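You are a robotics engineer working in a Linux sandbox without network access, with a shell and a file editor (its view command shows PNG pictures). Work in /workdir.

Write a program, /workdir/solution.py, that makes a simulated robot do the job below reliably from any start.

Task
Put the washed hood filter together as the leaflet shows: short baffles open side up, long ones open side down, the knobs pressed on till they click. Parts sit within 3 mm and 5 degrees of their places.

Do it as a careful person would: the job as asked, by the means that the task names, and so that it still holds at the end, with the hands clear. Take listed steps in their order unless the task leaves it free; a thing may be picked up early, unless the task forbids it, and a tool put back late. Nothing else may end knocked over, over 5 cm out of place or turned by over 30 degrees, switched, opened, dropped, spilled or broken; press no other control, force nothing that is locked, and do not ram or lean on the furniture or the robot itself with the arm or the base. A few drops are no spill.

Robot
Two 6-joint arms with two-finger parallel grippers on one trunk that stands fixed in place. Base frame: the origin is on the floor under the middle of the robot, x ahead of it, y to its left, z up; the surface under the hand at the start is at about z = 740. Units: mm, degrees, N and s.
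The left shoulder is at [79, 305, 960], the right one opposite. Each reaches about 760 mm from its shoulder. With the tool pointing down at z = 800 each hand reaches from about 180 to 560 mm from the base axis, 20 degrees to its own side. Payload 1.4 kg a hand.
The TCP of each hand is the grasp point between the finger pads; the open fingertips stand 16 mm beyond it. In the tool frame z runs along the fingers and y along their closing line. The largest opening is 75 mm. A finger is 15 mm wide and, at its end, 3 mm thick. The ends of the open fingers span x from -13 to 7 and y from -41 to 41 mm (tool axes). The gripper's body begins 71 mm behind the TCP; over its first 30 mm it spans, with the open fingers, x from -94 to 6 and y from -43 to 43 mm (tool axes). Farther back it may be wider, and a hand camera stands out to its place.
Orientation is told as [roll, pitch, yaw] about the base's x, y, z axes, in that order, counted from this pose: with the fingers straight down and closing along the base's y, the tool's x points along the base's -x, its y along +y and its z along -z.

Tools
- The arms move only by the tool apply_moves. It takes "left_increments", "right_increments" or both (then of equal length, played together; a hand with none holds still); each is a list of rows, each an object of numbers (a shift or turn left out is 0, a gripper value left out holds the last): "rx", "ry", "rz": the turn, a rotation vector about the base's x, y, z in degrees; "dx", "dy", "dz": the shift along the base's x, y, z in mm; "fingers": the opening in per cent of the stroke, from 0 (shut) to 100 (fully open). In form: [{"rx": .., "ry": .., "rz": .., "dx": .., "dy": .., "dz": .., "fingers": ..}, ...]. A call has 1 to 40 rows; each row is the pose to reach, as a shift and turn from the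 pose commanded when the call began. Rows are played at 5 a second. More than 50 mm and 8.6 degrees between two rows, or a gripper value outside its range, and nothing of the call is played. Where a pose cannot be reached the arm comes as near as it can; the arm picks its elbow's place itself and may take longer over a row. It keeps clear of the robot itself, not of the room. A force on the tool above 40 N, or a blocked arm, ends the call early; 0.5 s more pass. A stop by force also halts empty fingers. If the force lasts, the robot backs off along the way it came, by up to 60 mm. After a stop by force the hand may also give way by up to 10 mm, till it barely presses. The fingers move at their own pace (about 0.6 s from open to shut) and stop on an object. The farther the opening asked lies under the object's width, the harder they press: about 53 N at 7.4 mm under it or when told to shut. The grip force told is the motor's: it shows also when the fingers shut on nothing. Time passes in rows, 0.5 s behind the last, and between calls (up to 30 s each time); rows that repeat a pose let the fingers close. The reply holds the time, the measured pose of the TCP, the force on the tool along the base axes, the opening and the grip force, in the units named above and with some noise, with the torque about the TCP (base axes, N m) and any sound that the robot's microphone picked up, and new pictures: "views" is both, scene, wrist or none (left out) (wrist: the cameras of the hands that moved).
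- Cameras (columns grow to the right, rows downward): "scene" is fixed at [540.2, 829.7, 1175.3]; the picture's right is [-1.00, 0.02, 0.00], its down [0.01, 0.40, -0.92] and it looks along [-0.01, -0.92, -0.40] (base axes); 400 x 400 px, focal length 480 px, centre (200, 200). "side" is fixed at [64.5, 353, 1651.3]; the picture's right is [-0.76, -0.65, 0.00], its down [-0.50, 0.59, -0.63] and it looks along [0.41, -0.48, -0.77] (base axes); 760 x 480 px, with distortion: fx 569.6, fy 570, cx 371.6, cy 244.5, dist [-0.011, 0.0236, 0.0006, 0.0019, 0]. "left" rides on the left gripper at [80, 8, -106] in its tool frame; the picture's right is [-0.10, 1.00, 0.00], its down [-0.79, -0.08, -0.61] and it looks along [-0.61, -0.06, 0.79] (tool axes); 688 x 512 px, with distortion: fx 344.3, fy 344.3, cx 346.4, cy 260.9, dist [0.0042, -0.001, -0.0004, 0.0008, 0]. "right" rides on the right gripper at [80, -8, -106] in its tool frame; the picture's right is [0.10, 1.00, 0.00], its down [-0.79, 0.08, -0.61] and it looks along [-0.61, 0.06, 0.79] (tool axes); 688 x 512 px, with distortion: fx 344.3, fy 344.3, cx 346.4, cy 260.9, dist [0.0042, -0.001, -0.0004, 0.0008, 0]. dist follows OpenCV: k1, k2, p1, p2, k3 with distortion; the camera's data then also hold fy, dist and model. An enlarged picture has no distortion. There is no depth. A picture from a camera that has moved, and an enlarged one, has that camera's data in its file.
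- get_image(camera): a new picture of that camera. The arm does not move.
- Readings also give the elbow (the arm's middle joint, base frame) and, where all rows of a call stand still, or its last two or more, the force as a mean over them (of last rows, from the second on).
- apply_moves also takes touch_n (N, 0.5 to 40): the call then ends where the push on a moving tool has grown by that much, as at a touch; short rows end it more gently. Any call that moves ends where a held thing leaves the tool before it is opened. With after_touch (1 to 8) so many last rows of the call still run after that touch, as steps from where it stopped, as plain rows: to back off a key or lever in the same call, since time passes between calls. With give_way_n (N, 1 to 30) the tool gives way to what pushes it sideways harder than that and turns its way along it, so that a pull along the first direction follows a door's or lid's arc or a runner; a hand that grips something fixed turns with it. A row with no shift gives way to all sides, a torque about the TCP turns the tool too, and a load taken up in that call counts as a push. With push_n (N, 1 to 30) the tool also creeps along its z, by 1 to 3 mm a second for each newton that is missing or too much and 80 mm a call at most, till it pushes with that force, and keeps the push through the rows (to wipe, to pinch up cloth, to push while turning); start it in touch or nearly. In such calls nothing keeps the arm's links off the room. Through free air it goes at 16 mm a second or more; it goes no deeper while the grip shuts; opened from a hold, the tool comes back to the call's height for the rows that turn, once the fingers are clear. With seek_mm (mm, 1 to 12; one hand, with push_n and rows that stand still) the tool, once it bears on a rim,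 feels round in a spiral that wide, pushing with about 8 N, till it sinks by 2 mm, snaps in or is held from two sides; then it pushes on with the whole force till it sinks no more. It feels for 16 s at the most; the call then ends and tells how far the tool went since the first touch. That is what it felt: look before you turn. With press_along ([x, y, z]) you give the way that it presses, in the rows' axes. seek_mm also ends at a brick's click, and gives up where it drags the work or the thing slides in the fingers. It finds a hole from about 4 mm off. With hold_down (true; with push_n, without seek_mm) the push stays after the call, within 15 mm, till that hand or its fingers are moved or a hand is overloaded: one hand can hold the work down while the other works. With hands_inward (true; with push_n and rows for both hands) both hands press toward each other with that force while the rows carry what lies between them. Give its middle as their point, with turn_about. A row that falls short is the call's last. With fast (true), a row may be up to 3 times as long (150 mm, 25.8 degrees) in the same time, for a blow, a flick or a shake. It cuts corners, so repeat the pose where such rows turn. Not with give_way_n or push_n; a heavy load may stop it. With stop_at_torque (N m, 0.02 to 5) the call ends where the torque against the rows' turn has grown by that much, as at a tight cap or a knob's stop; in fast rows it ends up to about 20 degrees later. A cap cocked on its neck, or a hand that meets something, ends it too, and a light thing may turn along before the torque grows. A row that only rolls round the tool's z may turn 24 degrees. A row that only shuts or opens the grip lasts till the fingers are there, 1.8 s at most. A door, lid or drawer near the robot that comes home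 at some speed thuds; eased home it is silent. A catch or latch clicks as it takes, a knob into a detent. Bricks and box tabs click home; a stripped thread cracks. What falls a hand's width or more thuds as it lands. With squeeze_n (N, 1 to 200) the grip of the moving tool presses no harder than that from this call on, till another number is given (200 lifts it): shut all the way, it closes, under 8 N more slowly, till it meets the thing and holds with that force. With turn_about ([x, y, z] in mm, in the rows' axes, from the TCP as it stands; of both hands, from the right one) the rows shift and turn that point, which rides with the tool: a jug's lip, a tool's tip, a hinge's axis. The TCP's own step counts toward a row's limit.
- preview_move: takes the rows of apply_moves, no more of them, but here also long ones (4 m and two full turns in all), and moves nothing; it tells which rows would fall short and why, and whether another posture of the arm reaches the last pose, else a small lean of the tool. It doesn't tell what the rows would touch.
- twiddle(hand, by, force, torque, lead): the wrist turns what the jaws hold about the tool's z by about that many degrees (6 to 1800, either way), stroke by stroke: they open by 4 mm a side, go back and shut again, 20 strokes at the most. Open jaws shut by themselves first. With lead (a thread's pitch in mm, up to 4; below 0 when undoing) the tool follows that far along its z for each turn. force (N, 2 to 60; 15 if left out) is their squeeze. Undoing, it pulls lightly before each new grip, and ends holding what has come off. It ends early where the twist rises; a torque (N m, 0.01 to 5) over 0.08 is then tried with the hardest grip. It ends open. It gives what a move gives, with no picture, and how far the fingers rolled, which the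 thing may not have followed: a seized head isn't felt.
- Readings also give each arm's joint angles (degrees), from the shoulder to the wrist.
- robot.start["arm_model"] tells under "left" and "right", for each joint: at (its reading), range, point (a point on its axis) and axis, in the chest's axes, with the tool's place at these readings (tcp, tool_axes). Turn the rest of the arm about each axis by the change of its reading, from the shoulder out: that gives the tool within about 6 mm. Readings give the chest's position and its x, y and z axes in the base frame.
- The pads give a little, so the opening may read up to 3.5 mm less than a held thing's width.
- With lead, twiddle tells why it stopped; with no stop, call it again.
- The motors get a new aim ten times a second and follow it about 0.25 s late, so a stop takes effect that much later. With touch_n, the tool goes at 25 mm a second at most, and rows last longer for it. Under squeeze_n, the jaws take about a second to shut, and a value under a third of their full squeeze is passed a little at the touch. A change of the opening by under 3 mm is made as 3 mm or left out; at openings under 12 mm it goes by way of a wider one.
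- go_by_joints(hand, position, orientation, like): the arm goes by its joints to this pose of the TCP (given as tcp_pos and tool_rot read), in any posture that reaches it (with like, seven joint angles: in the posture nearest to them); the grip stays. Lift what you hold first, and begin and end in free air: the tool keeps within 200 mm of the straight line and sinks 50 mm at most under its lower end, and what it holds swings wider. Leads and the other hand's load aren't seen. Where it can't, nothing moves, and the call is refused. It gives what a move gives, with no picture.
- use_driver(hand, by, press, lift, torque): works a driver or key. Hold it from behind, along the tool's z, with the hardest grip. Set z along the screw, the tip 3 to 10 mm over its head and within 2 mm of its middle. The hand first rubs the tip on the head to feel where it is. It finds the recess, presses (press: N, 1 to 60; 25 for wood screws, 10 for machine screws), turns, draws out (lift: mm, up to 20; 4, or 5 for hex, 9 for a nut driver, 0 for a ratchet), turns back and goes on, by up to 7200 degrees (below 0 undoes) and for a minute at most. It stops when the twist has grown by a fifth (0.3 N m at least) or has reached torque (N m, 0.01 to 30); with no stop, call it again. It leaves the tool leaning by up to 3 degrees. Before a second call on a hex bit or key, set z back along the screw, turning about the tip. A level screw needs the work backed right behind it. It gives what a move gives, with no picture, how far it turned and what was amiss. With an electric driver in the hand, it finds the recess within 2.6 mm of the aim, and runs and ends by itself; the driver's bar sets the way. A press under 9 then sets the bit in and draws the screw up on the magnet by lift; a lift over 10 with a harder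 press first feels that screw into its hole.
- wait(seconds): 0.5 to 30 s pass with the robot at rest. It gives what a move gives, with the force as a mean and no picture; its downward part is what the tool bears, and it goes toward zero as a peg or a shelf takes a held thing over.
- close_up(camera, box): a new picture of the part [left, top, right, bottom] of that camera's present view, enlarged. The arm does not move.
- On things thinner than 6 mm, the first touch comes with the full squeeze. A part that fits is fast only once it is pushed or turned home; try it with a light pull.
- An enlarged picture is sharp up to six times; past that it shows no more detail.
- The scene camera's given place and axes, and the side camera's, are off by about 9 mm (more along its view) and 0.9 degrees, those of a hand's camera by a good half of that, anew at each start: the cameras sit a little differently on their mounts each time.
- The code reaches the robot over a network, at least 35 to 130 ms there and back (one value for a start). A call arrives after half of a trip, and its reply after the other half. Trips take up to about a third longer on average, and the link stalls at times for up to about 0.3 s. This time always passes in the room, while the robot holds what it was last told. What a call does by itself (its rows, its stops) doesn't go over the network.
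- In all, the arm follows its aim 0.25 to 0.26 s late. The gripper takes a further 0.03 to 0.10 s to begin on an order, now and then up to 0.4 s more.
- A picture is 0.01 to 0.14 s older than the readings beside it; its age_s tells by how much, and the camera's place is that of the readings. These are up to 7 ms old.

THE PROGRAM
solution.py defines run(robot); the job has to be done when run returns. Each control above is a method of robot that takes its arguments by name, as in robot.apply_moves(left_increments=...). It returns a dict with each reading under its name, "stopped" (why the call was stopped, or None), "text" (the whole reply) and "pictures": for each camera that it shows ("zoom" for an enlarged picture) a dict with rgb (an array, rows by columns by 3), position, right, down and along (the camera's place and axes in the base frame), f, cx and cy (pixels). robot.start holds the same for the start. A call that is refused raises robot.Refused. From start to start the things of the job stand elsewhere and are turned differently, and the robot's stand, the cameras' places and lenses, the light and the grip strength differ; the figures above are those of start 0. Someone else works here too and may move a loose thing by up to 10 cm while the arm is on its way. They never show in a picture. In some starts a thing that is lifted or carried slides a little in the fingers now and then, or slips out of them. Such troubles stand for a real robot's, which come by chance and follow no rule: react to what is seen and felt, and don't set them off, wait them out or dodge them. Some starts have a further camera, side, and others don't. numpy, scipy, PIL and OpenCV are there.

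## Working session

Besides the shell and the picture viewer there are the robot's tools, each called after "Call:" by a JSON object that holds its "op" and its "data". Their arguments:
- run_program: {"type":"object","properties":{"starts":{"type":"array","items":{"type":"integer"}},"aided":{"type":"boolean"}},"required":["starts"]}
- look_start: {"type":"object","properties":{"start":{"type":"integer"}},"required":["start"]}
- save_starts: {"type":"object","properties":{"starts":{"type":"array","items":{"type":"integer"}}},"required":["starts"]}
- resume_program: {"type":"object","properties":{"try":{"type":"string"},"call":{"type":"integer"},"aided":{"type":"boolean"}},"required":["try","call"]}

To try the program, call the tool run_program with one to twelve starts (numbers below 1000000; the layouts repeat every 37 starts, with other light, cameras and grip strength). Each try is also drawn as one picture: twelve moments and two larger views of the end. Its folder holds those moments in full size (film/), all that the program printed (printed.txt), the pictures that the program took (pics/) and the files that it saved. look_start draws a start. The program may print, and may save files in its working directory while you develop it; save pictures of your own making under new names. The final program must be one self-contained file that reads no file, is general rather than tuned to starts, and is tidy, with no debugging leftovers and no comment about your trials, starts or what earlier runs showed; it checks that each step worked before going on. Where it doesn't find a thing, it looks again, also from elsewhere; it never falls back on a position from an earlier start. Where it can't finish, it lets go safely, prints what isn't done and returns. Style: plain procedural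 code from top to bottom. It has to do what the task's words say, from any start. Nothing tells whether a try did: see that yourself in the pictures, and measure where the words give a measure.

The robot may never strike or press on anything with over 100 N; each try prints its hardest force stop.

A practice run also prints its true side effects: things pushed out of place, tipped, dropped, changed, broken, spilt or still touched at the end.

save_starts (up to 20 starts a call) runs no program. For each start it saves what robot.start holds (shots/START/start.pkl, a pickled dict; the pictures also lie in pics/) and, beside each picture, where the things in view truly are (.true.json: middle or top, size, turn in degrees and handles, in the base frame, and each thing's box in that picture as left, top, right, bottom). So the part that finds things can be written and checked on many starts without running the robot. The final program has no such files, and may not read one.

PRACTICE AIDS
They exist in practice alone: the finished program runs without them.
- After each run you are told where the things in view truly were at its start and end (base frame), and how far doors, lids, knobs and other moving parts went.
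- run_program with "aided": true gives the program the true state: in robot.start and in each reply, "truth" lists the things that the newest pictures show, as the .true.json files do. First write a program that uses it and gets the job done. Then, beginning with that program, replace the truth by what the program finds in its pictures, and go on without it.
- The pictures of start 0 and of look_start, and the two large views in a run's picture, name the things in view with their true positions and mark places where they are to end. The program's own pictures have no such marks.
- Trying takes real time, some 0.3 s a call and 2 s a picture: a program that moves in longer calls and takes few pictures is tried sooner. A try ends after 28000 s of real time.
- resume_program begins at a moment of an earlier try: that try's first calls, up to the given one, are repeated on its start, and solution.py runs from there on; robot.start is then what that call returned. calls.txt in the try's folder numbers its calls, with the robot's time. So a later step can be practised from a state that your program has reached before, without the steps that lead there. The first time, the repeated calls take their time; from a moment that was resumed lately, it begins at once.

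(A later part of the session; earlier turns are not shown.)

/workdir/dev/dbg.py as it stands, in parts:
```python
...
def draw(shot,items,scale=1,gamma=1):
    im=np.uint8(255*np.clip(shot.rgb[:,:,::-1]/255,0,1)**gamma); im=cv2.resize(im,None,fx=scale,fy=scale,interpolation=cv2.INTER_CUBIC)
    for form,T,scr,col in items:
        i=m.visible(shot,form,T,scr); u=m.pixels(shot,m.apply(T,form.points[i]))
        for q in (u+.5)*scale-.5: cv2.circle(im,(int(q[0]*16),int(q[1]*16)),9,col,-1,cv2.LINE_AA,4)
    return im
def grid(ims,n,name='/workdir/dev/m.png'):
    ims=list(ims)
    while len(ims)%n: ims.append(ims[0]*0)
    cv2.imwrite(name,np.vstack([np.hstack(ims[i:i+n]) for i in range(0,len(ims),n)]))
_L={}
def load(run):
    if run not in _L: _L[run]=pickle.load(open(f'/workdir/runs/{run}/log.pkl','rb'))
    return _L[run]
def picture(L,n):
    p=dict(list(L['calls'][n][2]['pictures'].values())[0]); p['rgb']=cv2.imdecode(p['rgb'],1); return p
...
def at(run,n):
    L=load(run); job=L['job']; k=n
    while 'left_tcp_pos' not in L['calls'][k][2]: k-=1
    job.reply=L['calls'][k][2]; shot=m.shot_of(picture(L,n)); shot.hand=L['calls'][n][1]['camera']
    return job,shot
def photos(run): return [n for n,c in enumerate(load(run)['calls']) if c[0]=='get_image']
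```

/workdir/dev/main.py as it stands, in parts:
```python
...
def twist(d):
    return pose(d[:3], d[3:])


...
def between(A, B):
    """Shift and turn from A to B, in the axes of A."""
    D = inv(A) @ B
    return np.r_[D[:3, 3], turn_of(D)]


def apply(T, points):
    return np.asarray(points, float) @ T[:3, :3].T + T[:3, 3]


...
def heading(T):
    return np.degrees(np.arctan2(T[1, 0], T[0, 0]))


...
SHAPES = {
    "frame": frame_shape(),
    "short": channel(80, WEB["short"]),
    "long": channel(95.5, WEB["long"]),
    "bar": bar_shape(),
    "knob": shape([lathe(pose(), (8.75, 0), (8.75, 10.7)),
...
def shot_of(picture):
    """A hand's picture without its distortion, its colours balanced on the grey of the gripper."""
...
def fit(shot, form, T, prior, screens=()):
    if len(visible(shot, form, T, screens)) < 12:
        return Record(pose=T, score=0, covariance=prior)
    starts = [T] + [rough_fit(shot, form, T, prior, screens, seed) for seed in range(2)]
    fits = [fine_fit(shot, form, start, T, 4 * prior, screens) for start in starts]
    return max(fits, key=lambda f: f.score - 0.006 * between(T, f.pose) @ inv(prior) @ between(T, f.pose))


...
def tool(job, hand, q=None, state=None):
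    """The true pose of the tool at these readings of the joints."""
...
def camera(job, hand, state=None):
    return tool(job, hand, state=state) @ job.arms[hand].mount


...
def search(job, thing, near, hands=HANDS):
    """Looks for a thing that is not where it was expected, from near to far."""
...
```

```bash
cd /workdir/dev; cat > bt.py <<'X'
# held-bar truth vs estimate
from dbg import *
import sys
run=sys.argv[1]; L=load(run); a,b=map(int,sys.argv[2:4]); kind=sys.argv[4] if len(sys.argv)>4 else 'clamp bar'
for n in range(a,b):
    name,kw,r=L['calls'][n]
    if name!='get_image': continue
    tr=[(t['centre'],t['yaw'],t['tilt'],t['foot_top_z']) for t in r.get('truth',[]) if t['name']==kind]
    es=[(u['hand'][0],u['ok'],round(u['score'],2),m.apply(u['world'],(0,0,18)).round(),round(m.heading(u['world'])),'pitch %.0f roll %.0f'%(np.degrees(np.arcsin(u['world'][2,0])),np.degrees(np.arcsin(u['world'][2,1])))) for u in L['tracks'] if u['call']==n and u['held']]
    print(n,tr[-1:] if len(sys.argv)<6 else tr,es[-1:])
X
python3 bt.py 025_start47 348 440; grep -n "" ../runs/025_start47/calls.txt | sed -n 354,362p | cut -c1-200;  python3 - <<'X'
from dbg import *
L=load('025_start47')
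for n in range(354,362): print(n,L['calls'][n][0],L['calls'][n][2].get('left_width'),L['calls'][n][2].get('left_gripper_force'),L['calls'][n][2].get('text','')[-300:] if n==356 else '')
X
```

```text
350 [([347.0, 55.0, 762.0], -94.0, 0, [744.0, 780.0])] []
352 [([347.0, 55.0, 762.0], -94.0, 0, [744.0, 780.0])] []
358 [([462.0, 38.0, 817.0], -100.0, 15, [762.0, 872.0])] []
359 [([462.0, 38.0, 817.0], -100.0, 15, [762.0, 872.0])] [('r', False, np.float64(0.49), array([466.,  39., 817.]), -94, 'pitch -4 roll 1')]
362 [([468.0, 41.0, 812.0], -96.0, 13, [762.0, 862.0])] []
363 [([468.0, 41.0, 812.0], -96.0, 13, [762.0, 862.0])] [('r', True, np.float64(0.6), array([473.,  39., 808.]), -96, 'pitch 13 roll 3')]
366 [([462.0, 44.0, 806.0], -94.0, 20, [770.0, 843.0])] []
367 [([462.0, 44.0, 806.0], -94.0, 20, [770.0, 843.0])] [('r', False, np.float64(0.46), array([461.,  44., 802.]), -91, 'pitch -0 roll -2')]
370 [([464.0, 42.0, 807.0], -94.0, 21, [770.0, 844.0])] []
371 [([464.0, 42.0, 807.0], -94.0, 21, [770.0, 844.0])] [('r', False, np.float64(0.45), array([463.,  46., 793.]), -91, 'pitch 1 roll -3')]
374 [([462.0, 35.0, 817.0], -96.0, 16, [774.0, 860.0])] []
375 [([462.0, 35.0, 817.0], -96.0, 16, [774.0, 860.0])] [('r', False, np.float64(0.42), array([463.,  42., 794.]), -91, 'pitch -1 roll -3')]
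378 [([467.0, 33.0, 829.0], -98.0, 18, [783.0, 876.0])] []
379 [([467.0, 33.0, 829.0], -98.0, 18, [783.0, 875.0])] [('r', False, np.float64(0.33), array([469.,  40., 807.]), -92, 'pitch 0 roll 0')]
383 [([466.0, 31.0, 785.0], -100.0, 0, [767.0, 803.0])] []
386 [([466.0, 31.0, 785.0], -100.0, 0, [767.0, 803.0])] []
389 [([466.0, 31.0, 785.0], -100.0, 0, [767.0, 803.0])] []
392 [([466.0, 31.0, 785.0], -100.0, 0, [767.0, 803.0])] []
394 [([466.0, 31.0, 785.0], -100.0, 0, [767.0, 803.0])] []
396 [([466.0, 31.0, 785.0], -100.0, 0, [767.0, 803.0])] []
399 [([466.0, 31.0, 785.0], -100.0, 0, [767.0, 803.0])] []
405 [([459.0, 41.0, 785.0], -97.0, 0, [767.0, 803.0])] []
407 [([459.0, 41.0, 785.0], -97.0, 0, [767.0, 803.0])] []
409 [([459.0, 41.0, 785.0], -97.0, 0, [767.0, 803.0])] []
411 [([459.0, 41.0, 785.0], -97.0, 0, [767.0, 803.0])] []
416 [([461.0, 38.0, 808.0], -95.0, 12, [774.0, 843.0])] []
417 [([461.0, 38.0, 808.0], -95.0, 12, [774.0, 843.0])] [('r', False, np.float64(0.38), array([463.,  45., 807.]), -92, 'pitch -1 roll -2')]
420 [([462.0, 35.0, 808.0], -95.0, 14, [772.0, 845.0])] []
421 [([462.0, 35.0, 808.0], -95.0, 14, [772.0, 844.0])] [('r', False, np.float64(0.42), array([465.,  41., 807.]), -91, 'pitch -0 roll -0')]
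422 [([462.0, 35.0, 808.0], -95.0, 14, [772.0, 844.0])] []
423 [([462.0, 35.0, 808.0], -95.0, 14, [772.0, 844.0])] [('r', True, np.float64(0.5), array([463.,  37., 781.]), -92, 'pitch 1 roll 2')]
426 [([460.0, 36.0, 829.0], -97.0, 13, [780.0, 879.0])] []
427 [([460.0, 36.0, 829.0], -97.0, 13, [780.0, 879.0])] [('r', False, np.float64(0.47), array([464.,  46., 799.]), -92, 'pitch 0 roll -2')]
430 [([462.0, 32.0, 836.0], -98.0, 14, [785.0, 887.0])] []
431 [([462.0, 32.0, 836.0], -98.0, 14, [785.0, 887.0])] [('r', False, np.float64(0.43), array([463.,  48., 803.]), -90, 'pitch -13 roll 6')]
434 [([472.0, 35.0, 840.0], -98.0, 27, [759.0, 921.0])] []
435 [([472.0, 35.0, 840.0], -98.0, 27, [759.0, 921.0])] [('r', False, np.float64(0.35), array([469.,  43., 806.]), -92, 'pitch -0 roll 0')]
354:354 756.2 s get_image
355:355 758.0 s apply_moves
356:356 758.1 s get_image
357:357 759.5 s apply_moves
358:358 760.4 s apply_moves
359:359 761.6 s apply_moves
360:360 764.4 s apply_moves
361:361 767.4 s apply_moves
362:362 767.5 s get_image
354 apply_moves 28.0 0.0 
355 apply_moves 5.0 51.4 
356 apply_moves 5.0 51.5 width: 75.0
right_gripper_force: 0.0
right_joint angles: [-17.9, -4.2, 0.0, 118.7, 54.7, 84.4, -19.6]
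right_elbow: [61.1, -300.0, 1223.0]
left joints allow a turn about the tool's z of: [60.0, -180.0]
chest position: [-0.1, -0.0, 959.9]
chest axes: [[1.0, 0.0, 0.0], [0.0, 1.0, 0.0], [0.0, 0.0, 1.0]]
357 apply_moves 5.0 52.2 
358 get_image None None 
359 get_image None None 
360 apply_moves 5.0 51.9 
361 apply_moves 5.0 51.8 
```

```bash
cd /workdir/dev; cat > bs.py <<'X'
# per bar put_in: estimate vs truth at each pair of photos
from dbg import *
import sys,glob,re,dbg
for d in sorted(sum([glob.glob(f'/workdir/runs/{a}*') for a in sys.argv[1:]],[])):
    run=d.split('/')[-1]
    try: L=load(run)
    except Exception: continue
    tr=open(d+'/trace.txt').read().splitlines()
    for i,l in enumerate(tr):
        if ' put_in bar' not in l: continue
        a=int(l.split()[0]); g=[x for x in tr[:i] if ' pick ' in x][-1]; hand=g.split()[2]
        e=next((x for x in tr[i:] if '  put [' in x or 'SEARCH' in x),None); b=int(e.split()[0])
        s=''; last=None
        for u in L['tracks']:
            if a<u['call']<=b and u['held']:
                s+=(u['hand'][0].upper() if u['ok'] else u['hand'][0]); last=u
        if last is None: print(run,a,'none'); continue
        out=[]
        for n in (min(u['call'] for u in L['tracks'] if u['call']>a and u['held']),last['call']):
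            u=[u for u in L['tracks'] if u['call'] in(n,n+1) and u['held']][-1]
            T=[t for t in L['calls'][n][2].get('truth',[]) if t['name']=='clamp bar']
            if not T: out.append('-'); continue
            c=m.apply(u['world'],(0,0,18)); t=min(T,key=lambda t:np.linalg.norm(c-t['centre']))
            pitch=np.degrees(np.arcsin(np.clip((np.ptp(t['foot_top_z'])-36)/282,0,1)))
            out.append(f"d={(c-t['centre']).round()} tilt {t['tilt']:2.0f}/{np.degrees(np.arccos(min(1,u['world'][2,2]))):2.0f} p {pitch:2.0f}")
        print(run[2:3],run[9:].ljust(2),a,hand[0],re.search(r'z=\[(.*)\]',g)[1],s.ljust(10),*out,b-a)
    dbg._L.clear()
X
python3 bs.py 024 025
```

```text
4 37 294 r -1.7  6.6 -7.3 RLRL       d=[  9. -10.  -2.] tilt  3/ 2 p  1 d=[ 9. -9. -1.] tilt  2/ 1 p  0 16
4 37 317 r -1.7  4.6 -8.7 RLRLRL     d=[ 8. -6. -0.] tilt  4/ 3 p  1 d=[ 8. -5. -0.] tilt  1/ 1 p  0 19
4 38 350 r  1.7 -7.8 -6.1 RLRL       d=[-1.  6. -1.] tilt  5/ 4 p  2 d=[-1.  6. -1.] tilt  2/ 0 p  0 13
4 38 371 r  1.7 -4.6 -8.7 RLRLRRLRLRLRLRL d=[-4.  2.  3.] tilt  2/ 1 p  1 d=[-2.  4. -0.] tilt  2/ 1 p  0 46
4 42 282 r -4.2  7.1 -5.6 RLRLRLRL   d=[ 6.  0. -1.] tilt 10/ 7 p  2 d=[ 6.  1. -0.] tilt  3/ 0 p  0 23
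4 42 314 r -1.7  4.6 -8.7 RLRLRLRL   d=[5. 1. 1.] tilt  5/ 4 p  1 d=[4. 1. 1.] tilt  1/ 0 p  0 23
4 44 317 l  1.7  7.8 -6.1 LRLR       d=[-2.  7. -2.] tilt  7/ 4 p  1 d=[-2.  6. -2.] tilt  3/ 1 p  0 17
4 44 342 l  1.7  4.6 -8.7 LRLRLR     d=[-3.  6.  0.] tilt  7/ 2 p  0 d=[-3.  7.  0.] tilt  5/ 0 p  0 21
4 46 389 l -1.7 -6.6 -7.3 LRLRLRLRLRLR d=[-2. -8.  1.] tilt  7/ 5 p  0 d=[-2. -7.  1.] tilt  3/ 0 p  1 29
4 46 425 l -1.7 -4.6 -8.7 LRLRLR     d=[-3. -6.  2.] tilt  0/ 0 p  0 d=[-3. -6.  1.] tilt  1/ 0 p  0 21
4 48 332 l  1.7  7.8 -6.1 LRLR       d=[ 6.  7. -1.] tilt  6/ 4 p  1 d=[ 7.  6. -0.] tilt  3/ 1 p  1 15
4 48 353 l  1.7  4.6 -8.7 LRLR       d=[ 6.  5. -0.] tilt  1/ 1 p  1 d=[ 6.  6. -0.] tilt  2/ 1 p  0 15
4 51 376 l  1.7  6.6 -7.3 LRLR       d=[-13.  19.  -0.] tilt  5/ 3 p  0 d=[-13.  19.   0.] tilt  3/ 0 p  0 15
4 51 398 l  1.7  4.6 -8.7 LRLRLR     d=[-14.  14.   2.] tilt  2/ 1 p  0 d=[-14.  14.   2.] tilt  1/ 0 p  0 17
4 55 336 l  1.7  6.6 -7.3 LRLRLR     d=[-14.  -1.   1.] tilt  4/ 2 p  1 d=[-14.  -0.   1.] tilt  3/ 1 p  0 21
4 55 366 l -1.7 -4.6 -8.7 LRLRLRLRLRLRLLRLRRLRLLRLRLR d=[-14.   1.   1.] tilt  3/ 3 p  0 d=[-14.   0.   2.] tilt  0/ 0 p  0 67
4 55 450 l -1.7 -4.6 -8.7 LRLR       d=[-13.   1.   1.] tilt  3/ 3 p  1 d=[-14.  -0.   2.] tilt  1/ 0 p  0 11
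5 41 300 l  4.2  4.3 -8.  LRLRLRLR   d=[-9. 14. -1.] tilt  2/ 1 p  1 d=[-8. 13.  1.] tilt  1/ 0 p  0 21
025_start41 331 none
5 41 346 l  1.7  4.6 -8.7 LRLR       d=[-10.   8.   2.] tilt  5/ 4 p  1 d=[-11.   7.   2.] tilt  2/ 1 p  1 18
5 43 344 l  1.7  6.6 -7.3 LRLR       d=[-7.  8. -0.] tilt  7/ 4 p  1 d=[-7.  7.  0.] tilt  3/ 1 p  1 15
025_start43 367 none
5 43 380 l  1.7  0.  -9.8 LRLRLR     d=[-7.  6. -0.] tilt  1/ 1 p  0 d=[-6.  5.  0.] tilt  1/ 0 p  0 17
5 47 335 l -1.7 -6.6 -7.3 LRLR       d=[ 5. -2. -0.] tilt  5/ 3 p  1 d=[ 5. -2. -1.] tilt  3/ 0 p  0 13
5 47 355 l -1.7 -4.6 -8.7 LrLLRLrLLrLLrlr d=[ 4.  1. -0.] tilt 15/ 4 p 15 d=[  2.   7. -22.] tilt 18/ 0 p 11 29
025_start47 402 none
5 47 414 l -1.7 -4.6 -8.7 LrlrLRRLrLLrlr d=[ 2.  7. -1.] tilt 12/ 2 p  7 d=[ -3.   8. -34.] tilt 27/ 0 p 27 28
5 47 544 r -1.7  4.6 -8.7 RlRRLLRRLLrlrLLrl d=[ 7.  3. -5.] tilt 15/ 1 p  9 d=[ -4.  -6. -57.] tilt 22/ 2 p 20 27
5 47 595 r  1.7 -4.6 -8.7 RLRL       d=[ 7.  0. -0.] tilt  1/ 1 p  1 d=[ 7. -1. -1.] tilt  1/ 1 p  1 11
025_start49 281 none
5 49 312 l  1.7  4.6 -8.7 LLrLRRLRLLRLR d=[-1.  5. -7.] tilt 11/ 6 p  3 d=[-0.  7. -1.] tilt  3/ 1 p  1 24
5 49 343 l  1.7  0.  -9.8 LRLR       d=[-2.  6.  1.] tilt  1/ 1 p  1 d=[-2.  6.  0.] tilt  0/ 1 p  0 13
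025_start52 257 none
5 54 315 l  1.7  4.6 -8.7 LRLR       d=[ 1. 11.  0.] tilt  5/ 3 p  0 d=[ 1. 10. -0.] tilt  2/ 0 p  0 13
025_start54 335 none
```

```bash
cd /workdir/dev; cat > sl.py <<'X'
# replay first look at a slid bar with the slide in tool axes
from dbg import *
import sys
from numpy.linalg import inv
def cov(own,S):
    J=np.array([m.between(own,m.twist(d/10)@own)*10 for d in np.diag(S)]).T
    return J@J.T
ims=[]
for a in sys.argv[1:]:
    run,n=a.split(':'); n=int(n); L=load(run)
    P=[p for p in photos(run) if p>n][:2]
    U=[u for u in L['tracks'] if u['call']==P[1] and u['held']]
    sn=pickle.loads(L['snaps'][P[1]]); own=[t for t in sn['things'] if t['holder'] in m.HANDS][0]['pose']
    for p in P:
        h=L['calls'][p][1]['camera']; u=[u for u in U if u['hand']==h][-1]; shot=m.shot_of(picture(L,p))
        job,_=at(run,p); job.state=sn['state']; T0=inv(m.camera(job,h))@m.tool(job,u['held'])@own
        fr=[u for u in L['tracks'] if u['call']==P[1] and u['hand']==h and u['kind']=='frame'][-1]; job.state=fr['state']; T0=inv(m.camera(job,h))@m.tool(job,u['held'])@own
        base=np.diag(np.square([3,1.5,2.5,1.5,3,1.2])); items=[]
        for name,pr,col in(('plain',base,(255,0,0)),('old',base+np.diag(m.SLID**2),(0,0,255)),('new',base+cov(own,np.array([7,.5,4,1.5,9,1.])),(0,255,0))):
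            f=m.fit(shot,m.SHAPES['bar'],T0,pr,u['scr']); W=m.camera(job,h)@f.pose
            print(a,h,name,'%.2f'%f.score,m.apply(W,(0,0,18)).round(),'yaw %.0f pitch %.0f roll %.0f'%(m.heading(W),np.degrees(np.arcsin(W[2,0])),np.degrees(np.arcsin(W[2,1]))))
            if name=='new': items.append((m.SHAPES['bar'],f.pose,u['scr'],col))
        ims.append(draw(shot,items,1,.85)[::-1,::-1].copy())
    print('   truth',[(t['centre'],t['yaw'],t['tilt'],t['foot_top_z']) for t in L['calls'][P[1]][2]['truth'] if t['name']=='clamp bar'])
grid(ims,2)
X
python3 sl.py 025_start47:355 025_start47:414 025_start47:544 025_start49:312
```

```text
025_start47:355 left plain 0.44 [466.  39. 817.] yaw -94 pitch -4 roll 1
025_start47:355 left old 0.48 [466.  41. 817.] yaw -94 pitch -5 roll 2
025_start47:355 left new 0.55 [466.  37. 816.] yaw -100 pitch 14 roll 1
025_start47:355 right plain 0.35 [465.  49. 812.] yaw -91 pitch 10 roll -1
025_start47:355 right old 0.48 [467.  34. 816.] yaw -92 pitch 16 roll -1
025_start47:355 right new 0.53 [464.  31. 818.] yaw -101 pitch 17 roll -1
   truth [([637.0, 38.0, 785.0], -91.0, 0, [767.0, 803.0]), ([462.0, 38.0, 817.0], -100.0, 15, [762.0, 872.0])]
025_start47:414 left plain 0.40 [462.  45. 809.] yaw -92 pitch 1 roll -2
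025_start47:414 left old 0.38 [464.  41. 804.] yaw -92 pitch 3 roll -5
025_start47:414 left new 0.39 [463.  47. 809.] yaw -90 pitch -7 roll -3
025_start47:414 right plain 0.65 [464.  42. 813.] yaw -92 pitch 4 roll 6
025_start47:414 right old 0.41 [466.  41. 806.] yaw -92 pitch 3 roll -2
025_start47:414 right new 0.42 [466.  47. 806.] yaw -89 pitch 2 roll -2
   truth [([637.0, 38.0, 785.0], -91.0, 0, [767.0, 803.0]), ([461.0, 38.0, 808.0], -95.0, 12, [774.0, 843.0])]
025_start47:544 right plain 0.53 [452.  38. 806.] yaw 87 pitch -3 roll 5
025_start47:544 right old 0.56 [451.  36. 807.] yaw 86 pitch -6 roll 5
025_start47:544 right new 0.55 [451.  35. 807.] yaw 86 pitch -6 roll 5
025_start47:544 left plain 0.54 [457.  35. 804.] yaw 88 pitch -7 roll 9
025_start47:544 left old 0.54 [457.  28. 805.] yaw 88 pitch -7 roll 9
025_start47:544 left new 0.54 [456.  28. 806.] yaw 89 pitch -6 roll 9
   truth [([637.0, 38.0, 785.0], -91.0, 0, [767.0, 803.0]), ([445.0, 35.0, 809.0], -94.0, 15, [768.0, 850.0])]
025_start49:312 left plain 0.40 [621. 113. 804.] yaw -90 pitch 2 roll -3
025_start49:312 left old 0.47 [620. 113. 806.] yaw -90 pitch 6 roll 3
025_start49:312 left new 0.42 [621. 113. 805.] yaw -90 pitch 2 roll -3
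025_start49:312 right plain 0.63 [629. 118. 804.] yaw -89 pitch -2 roll -6
025_start49:312 right old 0.69 [625. 119. 806.] yaw -87 pitch -4 roll -6
025_start49:312 right new 0.68 [625. 119. 807.] yaw -87 pitch -4 roll -7
   truth [([622.0, 108.0, 811.0], -89.0, 11, [786.0, 836.0]), ([355.0, 122.0, 762.0], -85.0, 0, [744.0, 780.0])]
```

View /workdir/dev/m.png

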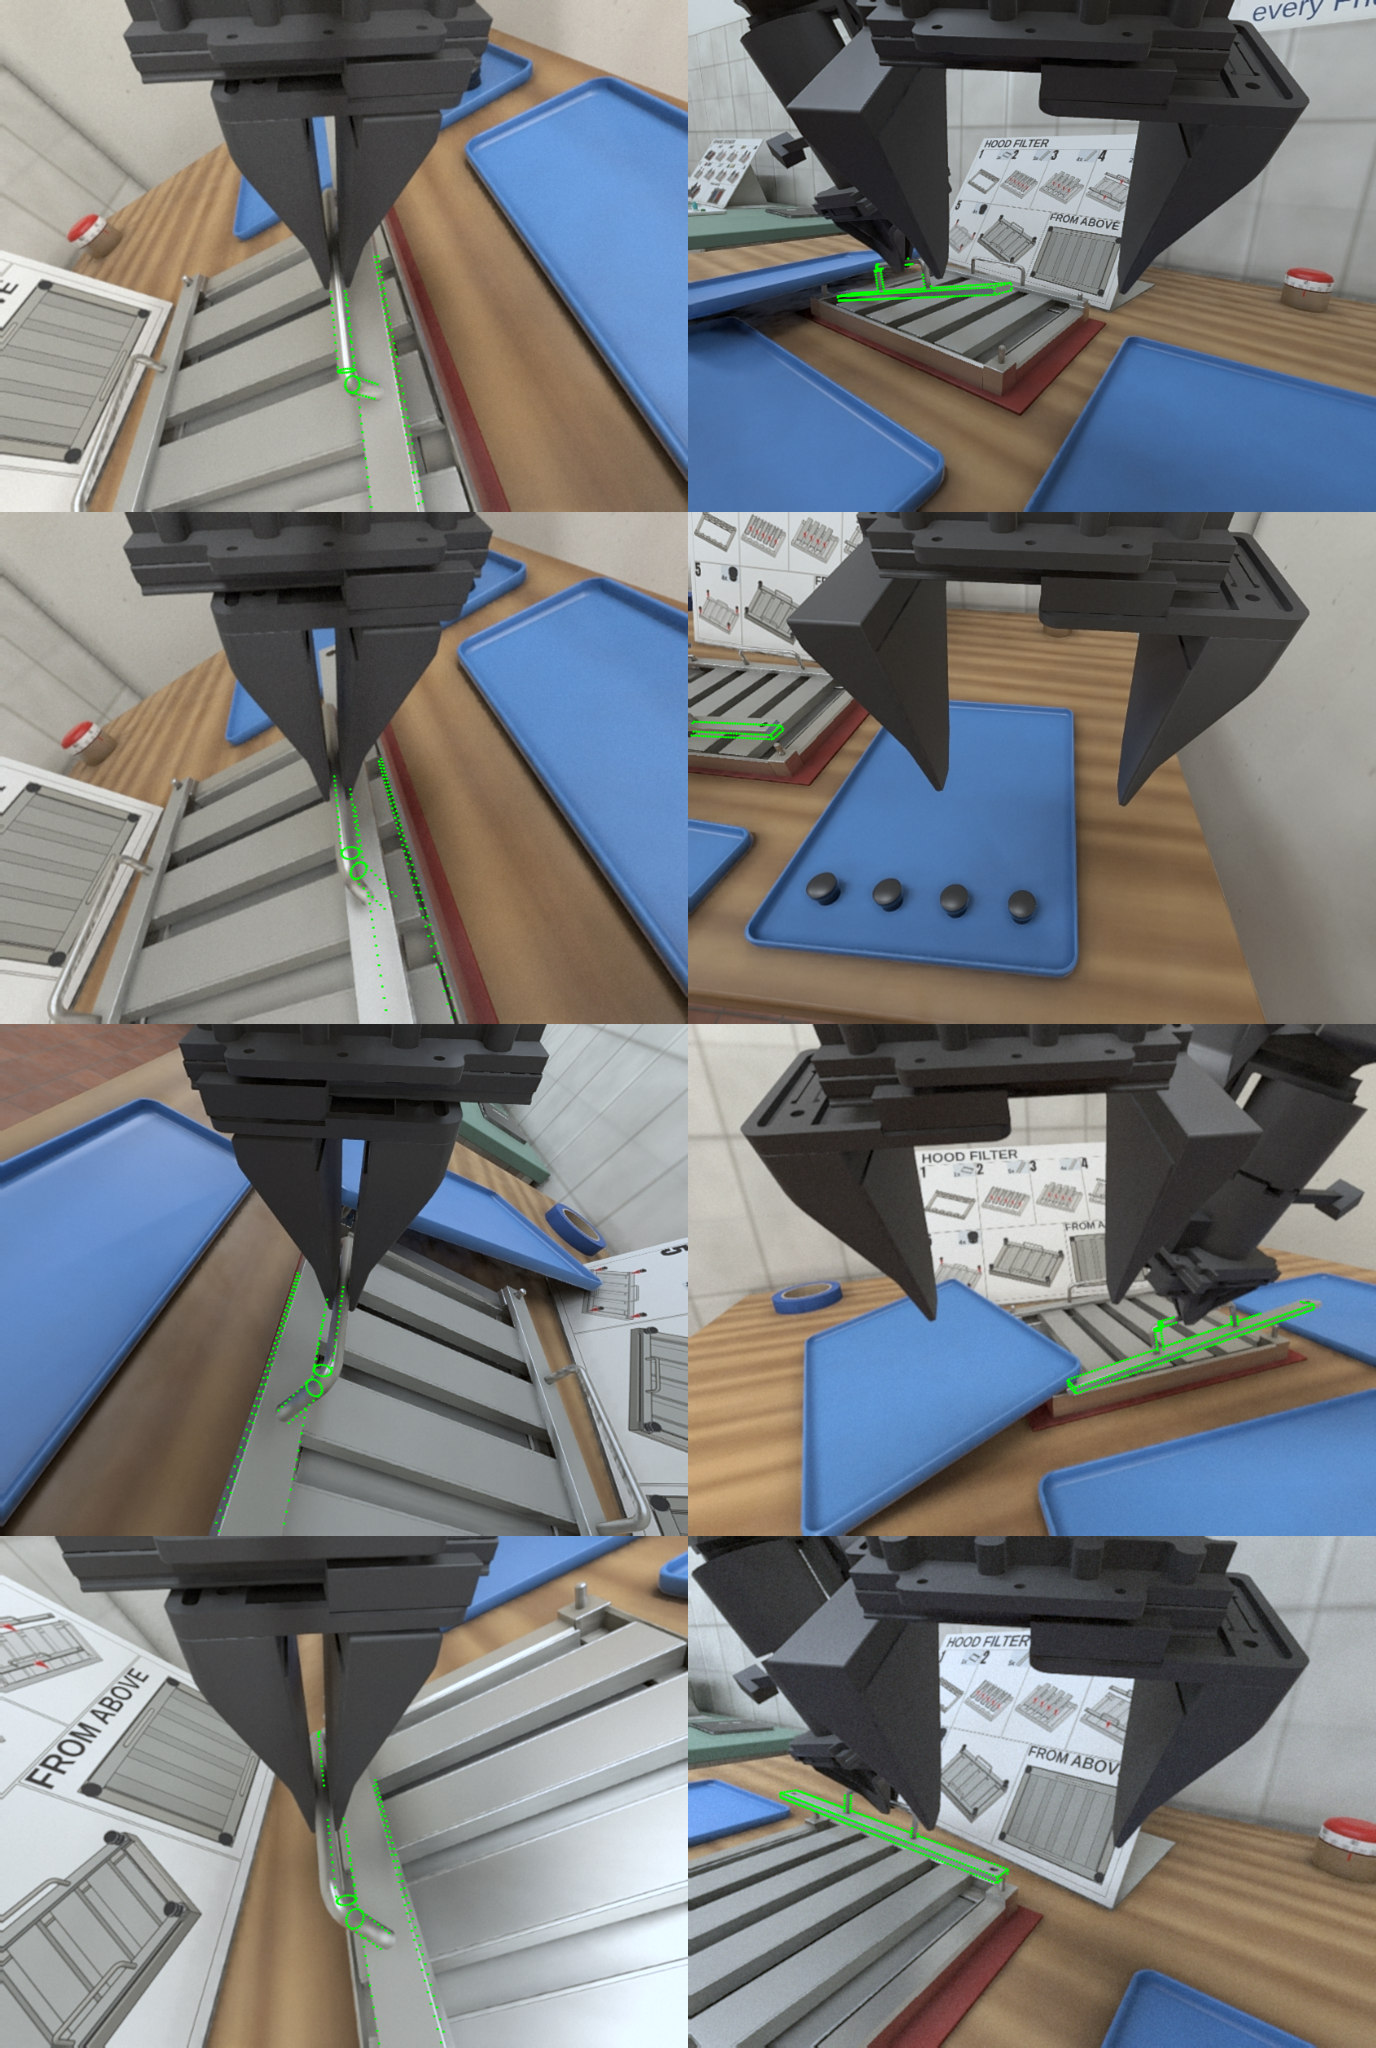

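```bash
cd /workdir/runs/025_start47; ls . film; cat printed.txt | tail -5; cd ../../dev; python3 - <<'X'
from dbg import *
L=load('025_start47'); P=photos('025_start47'); ims=[]
for n in (476,494,499,501,517,519,522,534,536,541,570,707):
    n=min(P,key=lambda p:abs(p-n)); im=draw(m.shot_of(picture(L,n)),[],.6,.85)[::-1,::-1].copy(); cv2.putText(im,f"{n} {L['calls'][n][1]['camera']}",(5,18),0,.6,(0,255,255),2); ims.append(im)
grid(ims,3)
X
```

```text
.:
calls.txt
film
film.png
log.pkl
pics
printed.txt
solution.py
trace.txt

film:
00_0s.png
01_45s.png
02_103s.png
03_153s.png
04_226s.png
05_341s.png
06_562s.png
07_780s.png
08_993s.png
09_1193s.png
10_1478s.png
11_1680s.png
The filter is assembled.
res +++++++++++++++++ calls 709 real 3738 in calls 2835 cpu 694
```

View /workdir/dev/m.png

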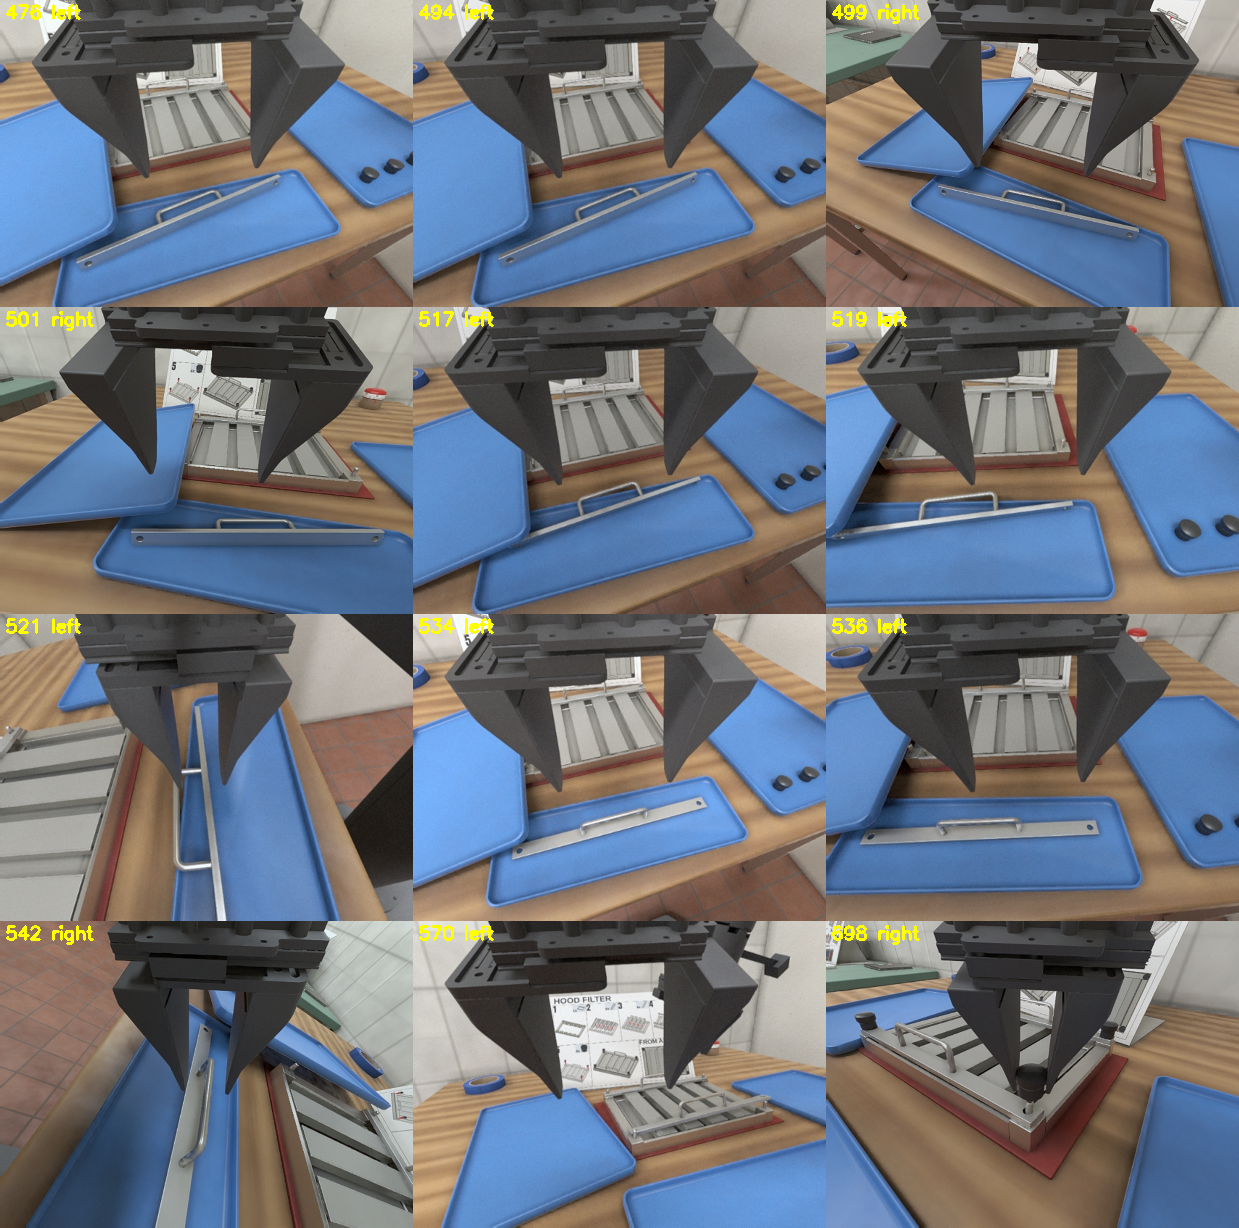

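```bash
cd /workdir/dev; grep -vE "#|settle|force|TRIM" ../runs/025_start47/trace.txt | sed -n 1,75p | cut -c1-150; python3 - <<'X'
import cv2,glob,numpy as np
from dbg import grid
ims=[cv2.resize(cv2.imread(f),(460,345)) for f in sorted(glob.glob('/workdir/runs/025_start47/film/*.png'))]
grid(ims,3)
X
```

```text
   0  SEARCH frame0 near [550   0]
   3   FOUND True [554.9  49.1 744.   -0.    0.    2.2]
  26 SURVEY 0 f[553.  39.] s[385. 389.] s[448. 392.] s[636. 387.] s[573. 392.] s[511. 388.] l[ 383. -294.] l[ 446. -289.] l[ 509. -293.] l[ 572. -288.
  26 FILL short [   0.  -104.1    3.5] t=76
  26  pick left short1 at [384.9 388.8 744.1] up=1.00 g=[ 31.3 -16.2  20.8] z=[-5.7  0.  -8.2] price 1.6
  36   picked True w=0.8
  36  put_in short1 to [   0.  -104.1    3.5]
  41    lined True [ 0.2  0.4 -0.1 -0.   0.3 -0.2] sd [0.7 0.3 0.5 0.3 0.4 0.2]
  44    lowered True [ 2.  -0.2 -0.9] F=[-2.4, 2.5, -0.2]
  47   put [  -0.3 -103.6    4.5   -2.7   -0.2   -0. ] lost=False holder=frame
  47 FILL short [  0.  -52.1   3.5] t=112
  47  pick left short2 at [448.1 393.  744. ] up=1.00 g=[ 30.2 -16.2  21.2] z=[-4.7  0.  -8.8] price 1.1
  55   picked True w=1.0
  55  put_in short2 to [  0.  -52.1   3.5]
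  62    lined True [ 0.   0.4  1.5 -0.2  0.   0. ] sd [0.5 0.2 0.4 0.3 0.3 0.2]
  63    lowered True [-0.6  0.7  1.8] F=[-3.1, 2.3, 0.3]
  66   put [ -0.3 -52.    5.6  -1.3   0.2   0.2] lost=False holder=frame
  66 FILL short [0.  0.  3.5] t=137
  66  pick left short5 at [510.6 388.6 744.1] up=1.00 g=[ 28.8 -16.2  21.3] z=[-3.4  0.  -9.4] price 1.0
  73   picked True w=1.0
  73  put_in short5 to [-0.   0.   3.5]
  78    lined True [-0.3  0.6  1.7 -0.2  0.2  0.1] sd [0.6 0.2 0.6 0.4 0.5 0.2]
  81    lowered True [0.9 2.6 2.4] F=[-5.9, 3.6, -0.6]
  84   put [-0.2  0.4  6.1 -0.8 -0.4 -0.3] lost=False holder=frame
  84 FILL short [ 0.  52.1  3.5] t=162
  84  pick left short4 at [573.3 392.2 744.1] up=1.00 g=[ 28.8 -16.2  21.3] z=[-3.4  0.  -9.4] price 1.2
  93   picked True w=1.0
  93  put_in short4 to [ 0.  52.1  3.5]
  93    INJECT row 6 of 22
  94    STOP injected: the held thing left the tool
  94   put [ 19.3 314.3  63.5  -1.4   0.3  79.4] lost=False holder=left
  94  SEARCH short4 near [582.9 353.6 806.5]
  98   FOUND True [573.6 392.8 743.7   1.1  -1.6 -89.9]
  98  pick left short4 at [573.6 392.8 743.7] up=1.00 g=[ 28.8 -16.2  21.3] z=[-3.4  0.  -9.4] price 1.1
 107   picked True w=1.0
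 107  put_in short4 to [ 0.  52.1  3.5]
 112    lined True [-0.3 -0.5  1.1 -0.3 -0.  -0. ] sd [0.6 0.3 0.6 0.4 0.5 0.2]
 113    lowered True [-1.6 -0.2  1.9] F=[-1.1, 1.3, 1.9]
 116   put [ 0.2 52.   6.  -0.5 -0.3  0.2] lost=False holder=frame
 116 FILL short [  0.  104.1   3.5] t=234
 116  drag left short3 at [635.8 388.  744. ] by [-100.    -1.3   -0. ] price 5.9
 129  SEARCH short3 near [540.  386.5 743.9]
 133   FOUND True [535.8 387.8 743.7   0.9  -1.9 -90.1]
 133  pick left short3 at [535.8 387.8 743.7] up=1.00 g=[28.8 16.2 21.3] z=[-3.4  0.  -9.4] price 1.0
 141   picked True w=1.0
 141  put_in short3 to [  0.  104.1   3.5]
 141    INJECT row 21 of 24
 142    STOP injected: the held thing left the tool
 142   put [  0.6 114.9  61.6  -0.8   0.9   4.9] lost=False holder=left
 142  SEARCH short3 near [557.6 155.7 805. ]
 146   FOUND True [563.4 208.6 738.3  -5.1  -1.7   2.4]
 146  drag left short3 at [563.4 208.6 738.3] by [-1.6 39.8 -0. ] price 4.3
 159  SEARCH short3 near [559.3 254.9 742.9]
 163   FOUND True [561.1 256.2 738.8   6.8  -0.5   1.8]
 163  pick left short3 at [561.1 256.2 738.8] up=0.99 g=[-30.2  16.2  21.2] z=[ 4.7  0.  -8.8] price 21.2
 171   picked True w=3.9
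 171  put_in short3 to [  0.  104.1   3.5]
 172   put [-13.2 112.7  33.8  -0.3   3.4   2.6] lost=False holder=left
 172  SEARCH short3 near [544.1 153.5 777.4]
 176   FOUND True [539.5 150.4 760.3   0.5 -35.3 173.9]
 176  pick left short3 at [539.5 150.4 760.3] up=0.92 g=[28.8 16.2 21.3] z=[-3.4  0.  -9.4] price 0.9
 184   picked True w=0.8
 184  put_in short3 to [  0.  104.1   3.5]
 189    lined True [-0.3  0.9  1.6 -0.1  0.1  0. ] sd [0.6 0.3 0.8 0.6 0.6 0.2]
 190    lowered True [-0.1 -0.   1.8] F=[-1.4, -0.2, 1.5]
 193   put [ -0.3 103.6   4.8   0.3   0.1  -0. ] lost=False holder=frame
 195 REVIEW short True [-0.2  0.7  0.7] [-0.   0.9  2.6] [ 0.1 -0.8  1.2] [-0.2 -0.5  2.9] [-0.3  0.5  3.2]
 195 FILL long [ 0.  78.1  9.6] t=451
 195  pick right long6 at [ 383.1 -293.4  744.1] up=1.00 g=[-28.8   0.   21.3] z=[ 3.4 -0.  -9.4] price 4.3
 203   picked True w=33.0
 203  put_in long6 to [ -0.  -78.1   9.6]
 211    lined True [ 0.2 -1.1  2.5  0.3 -0.1 -0.1] sd [0.5 0.1 0.4 0.4 0.2 0.1]
 214    lowered True [2.5 1.2 0.3] F=[-4.6, -3.4, -1.2]
 217   put [  0.4 -78.6  10.2   0.1  -0.7  -0. ] lost=False holder=frame
 217  pick left long6 at [551.3 -38.5 753.9] up=1.00 g=[-31.3   0.   20.8] z=[ 5.7 -0.  -8.2] price 1.2
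```

View /workdir/dev/m.png

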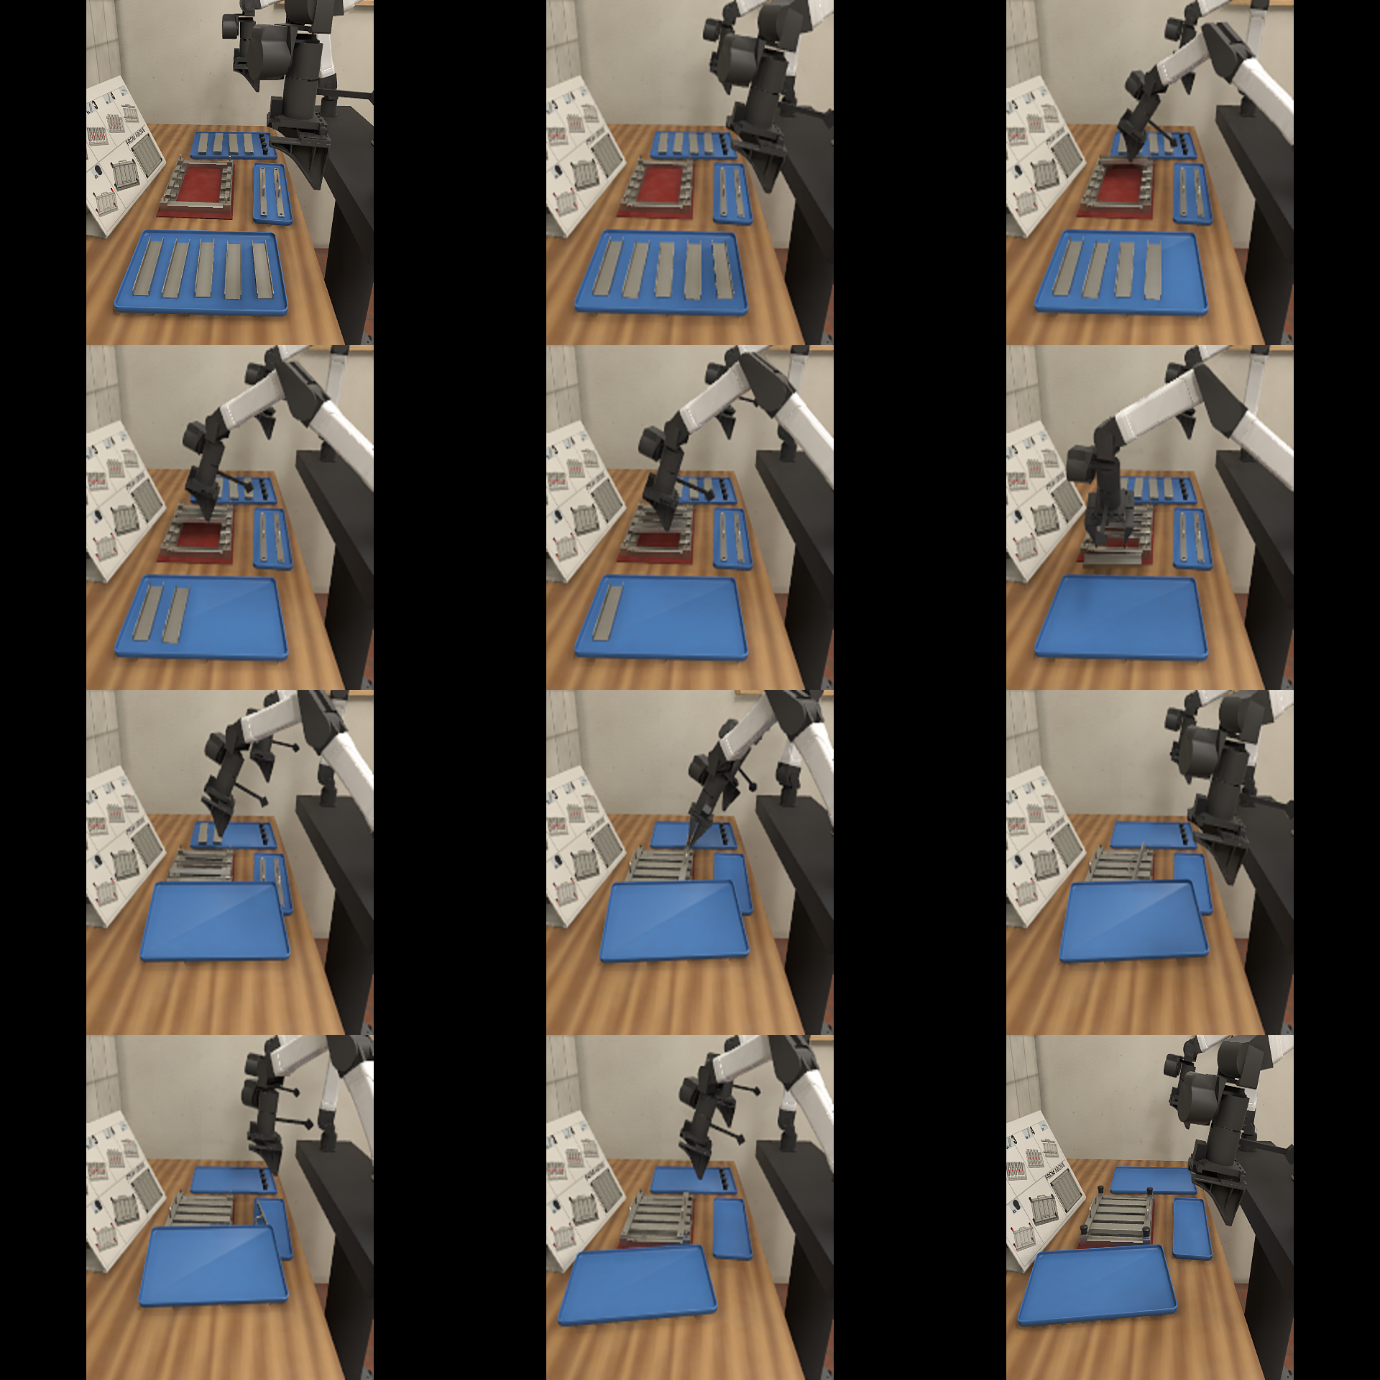

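```bash
cd /workdir/runs; for k in short long bar knob; do echo $k; cat 01[5-9]*/trace.txt 02*/trace.txt | awk -v k=$k '/ pick /{kind=$4; up=$0; sub(/.*up=/,"",up); sub(/ .*/,"",up)} /picked/{ if (index(kind,k)==1) {w=$4; sub(/w=/,"",w); print (up>0.9?"U":"t") substr($3,1,1), w}}' | sort -k1,1 -k2,2n | uniq -c | awk '{printf "%s:%s×%s ",$2,$3,$1}'; echo; done
```

```text
short
UF:13.0×2 UF:21.4×1 UF:21.5×1 UF:21.6×1 UF:21.8×3 UF:22.1×1 UF:22.4×1 UF:23.9×1 UT:0.6×3 UT:0.7×42 UT:0.8×75 UT:0.9×45 UT:1.0×20 UT:1.1×40 UT:1.2×4 UT:3.9×1 tF:23.9×1 
long
UF:50.9×1 UF:51.0×5 UT:32.6×1 UT:32.7×1 UT:32.8×47 UT:32.9×73 UT:33.0×46 UT:33.1×22 UT:33.2×5 UT:35.0×1 tF:41.2×2 tF:41.8×2 tF:41.9×2 tF:42.1×3 tT:0.7×1 tT:1.0×9 tT:1.2×2 tT:11.5×1 tT:35.0×1 
bar
UF:20.0×2 UT:4.7×1 UT:4.8×5 UT:4.9×14 UT:5.0×38 UT:5.1×23 UT:5.2×2 tF:19.9×1 tT:5.1×1 tT:5.3×4 tT:5.5×3 
knob
UF:36.0×9 UF:41.5×1 UF:41.9×3 UF:42.5×1 UF:42.6×1 UT:20.3×27 UT:20.4×43 UT:20.5×63 UT:20.6×11 UT:20.7×1 tF:40.9×2 tT:20.2×1 tT:20.5×1 tT:20.7×1 
```

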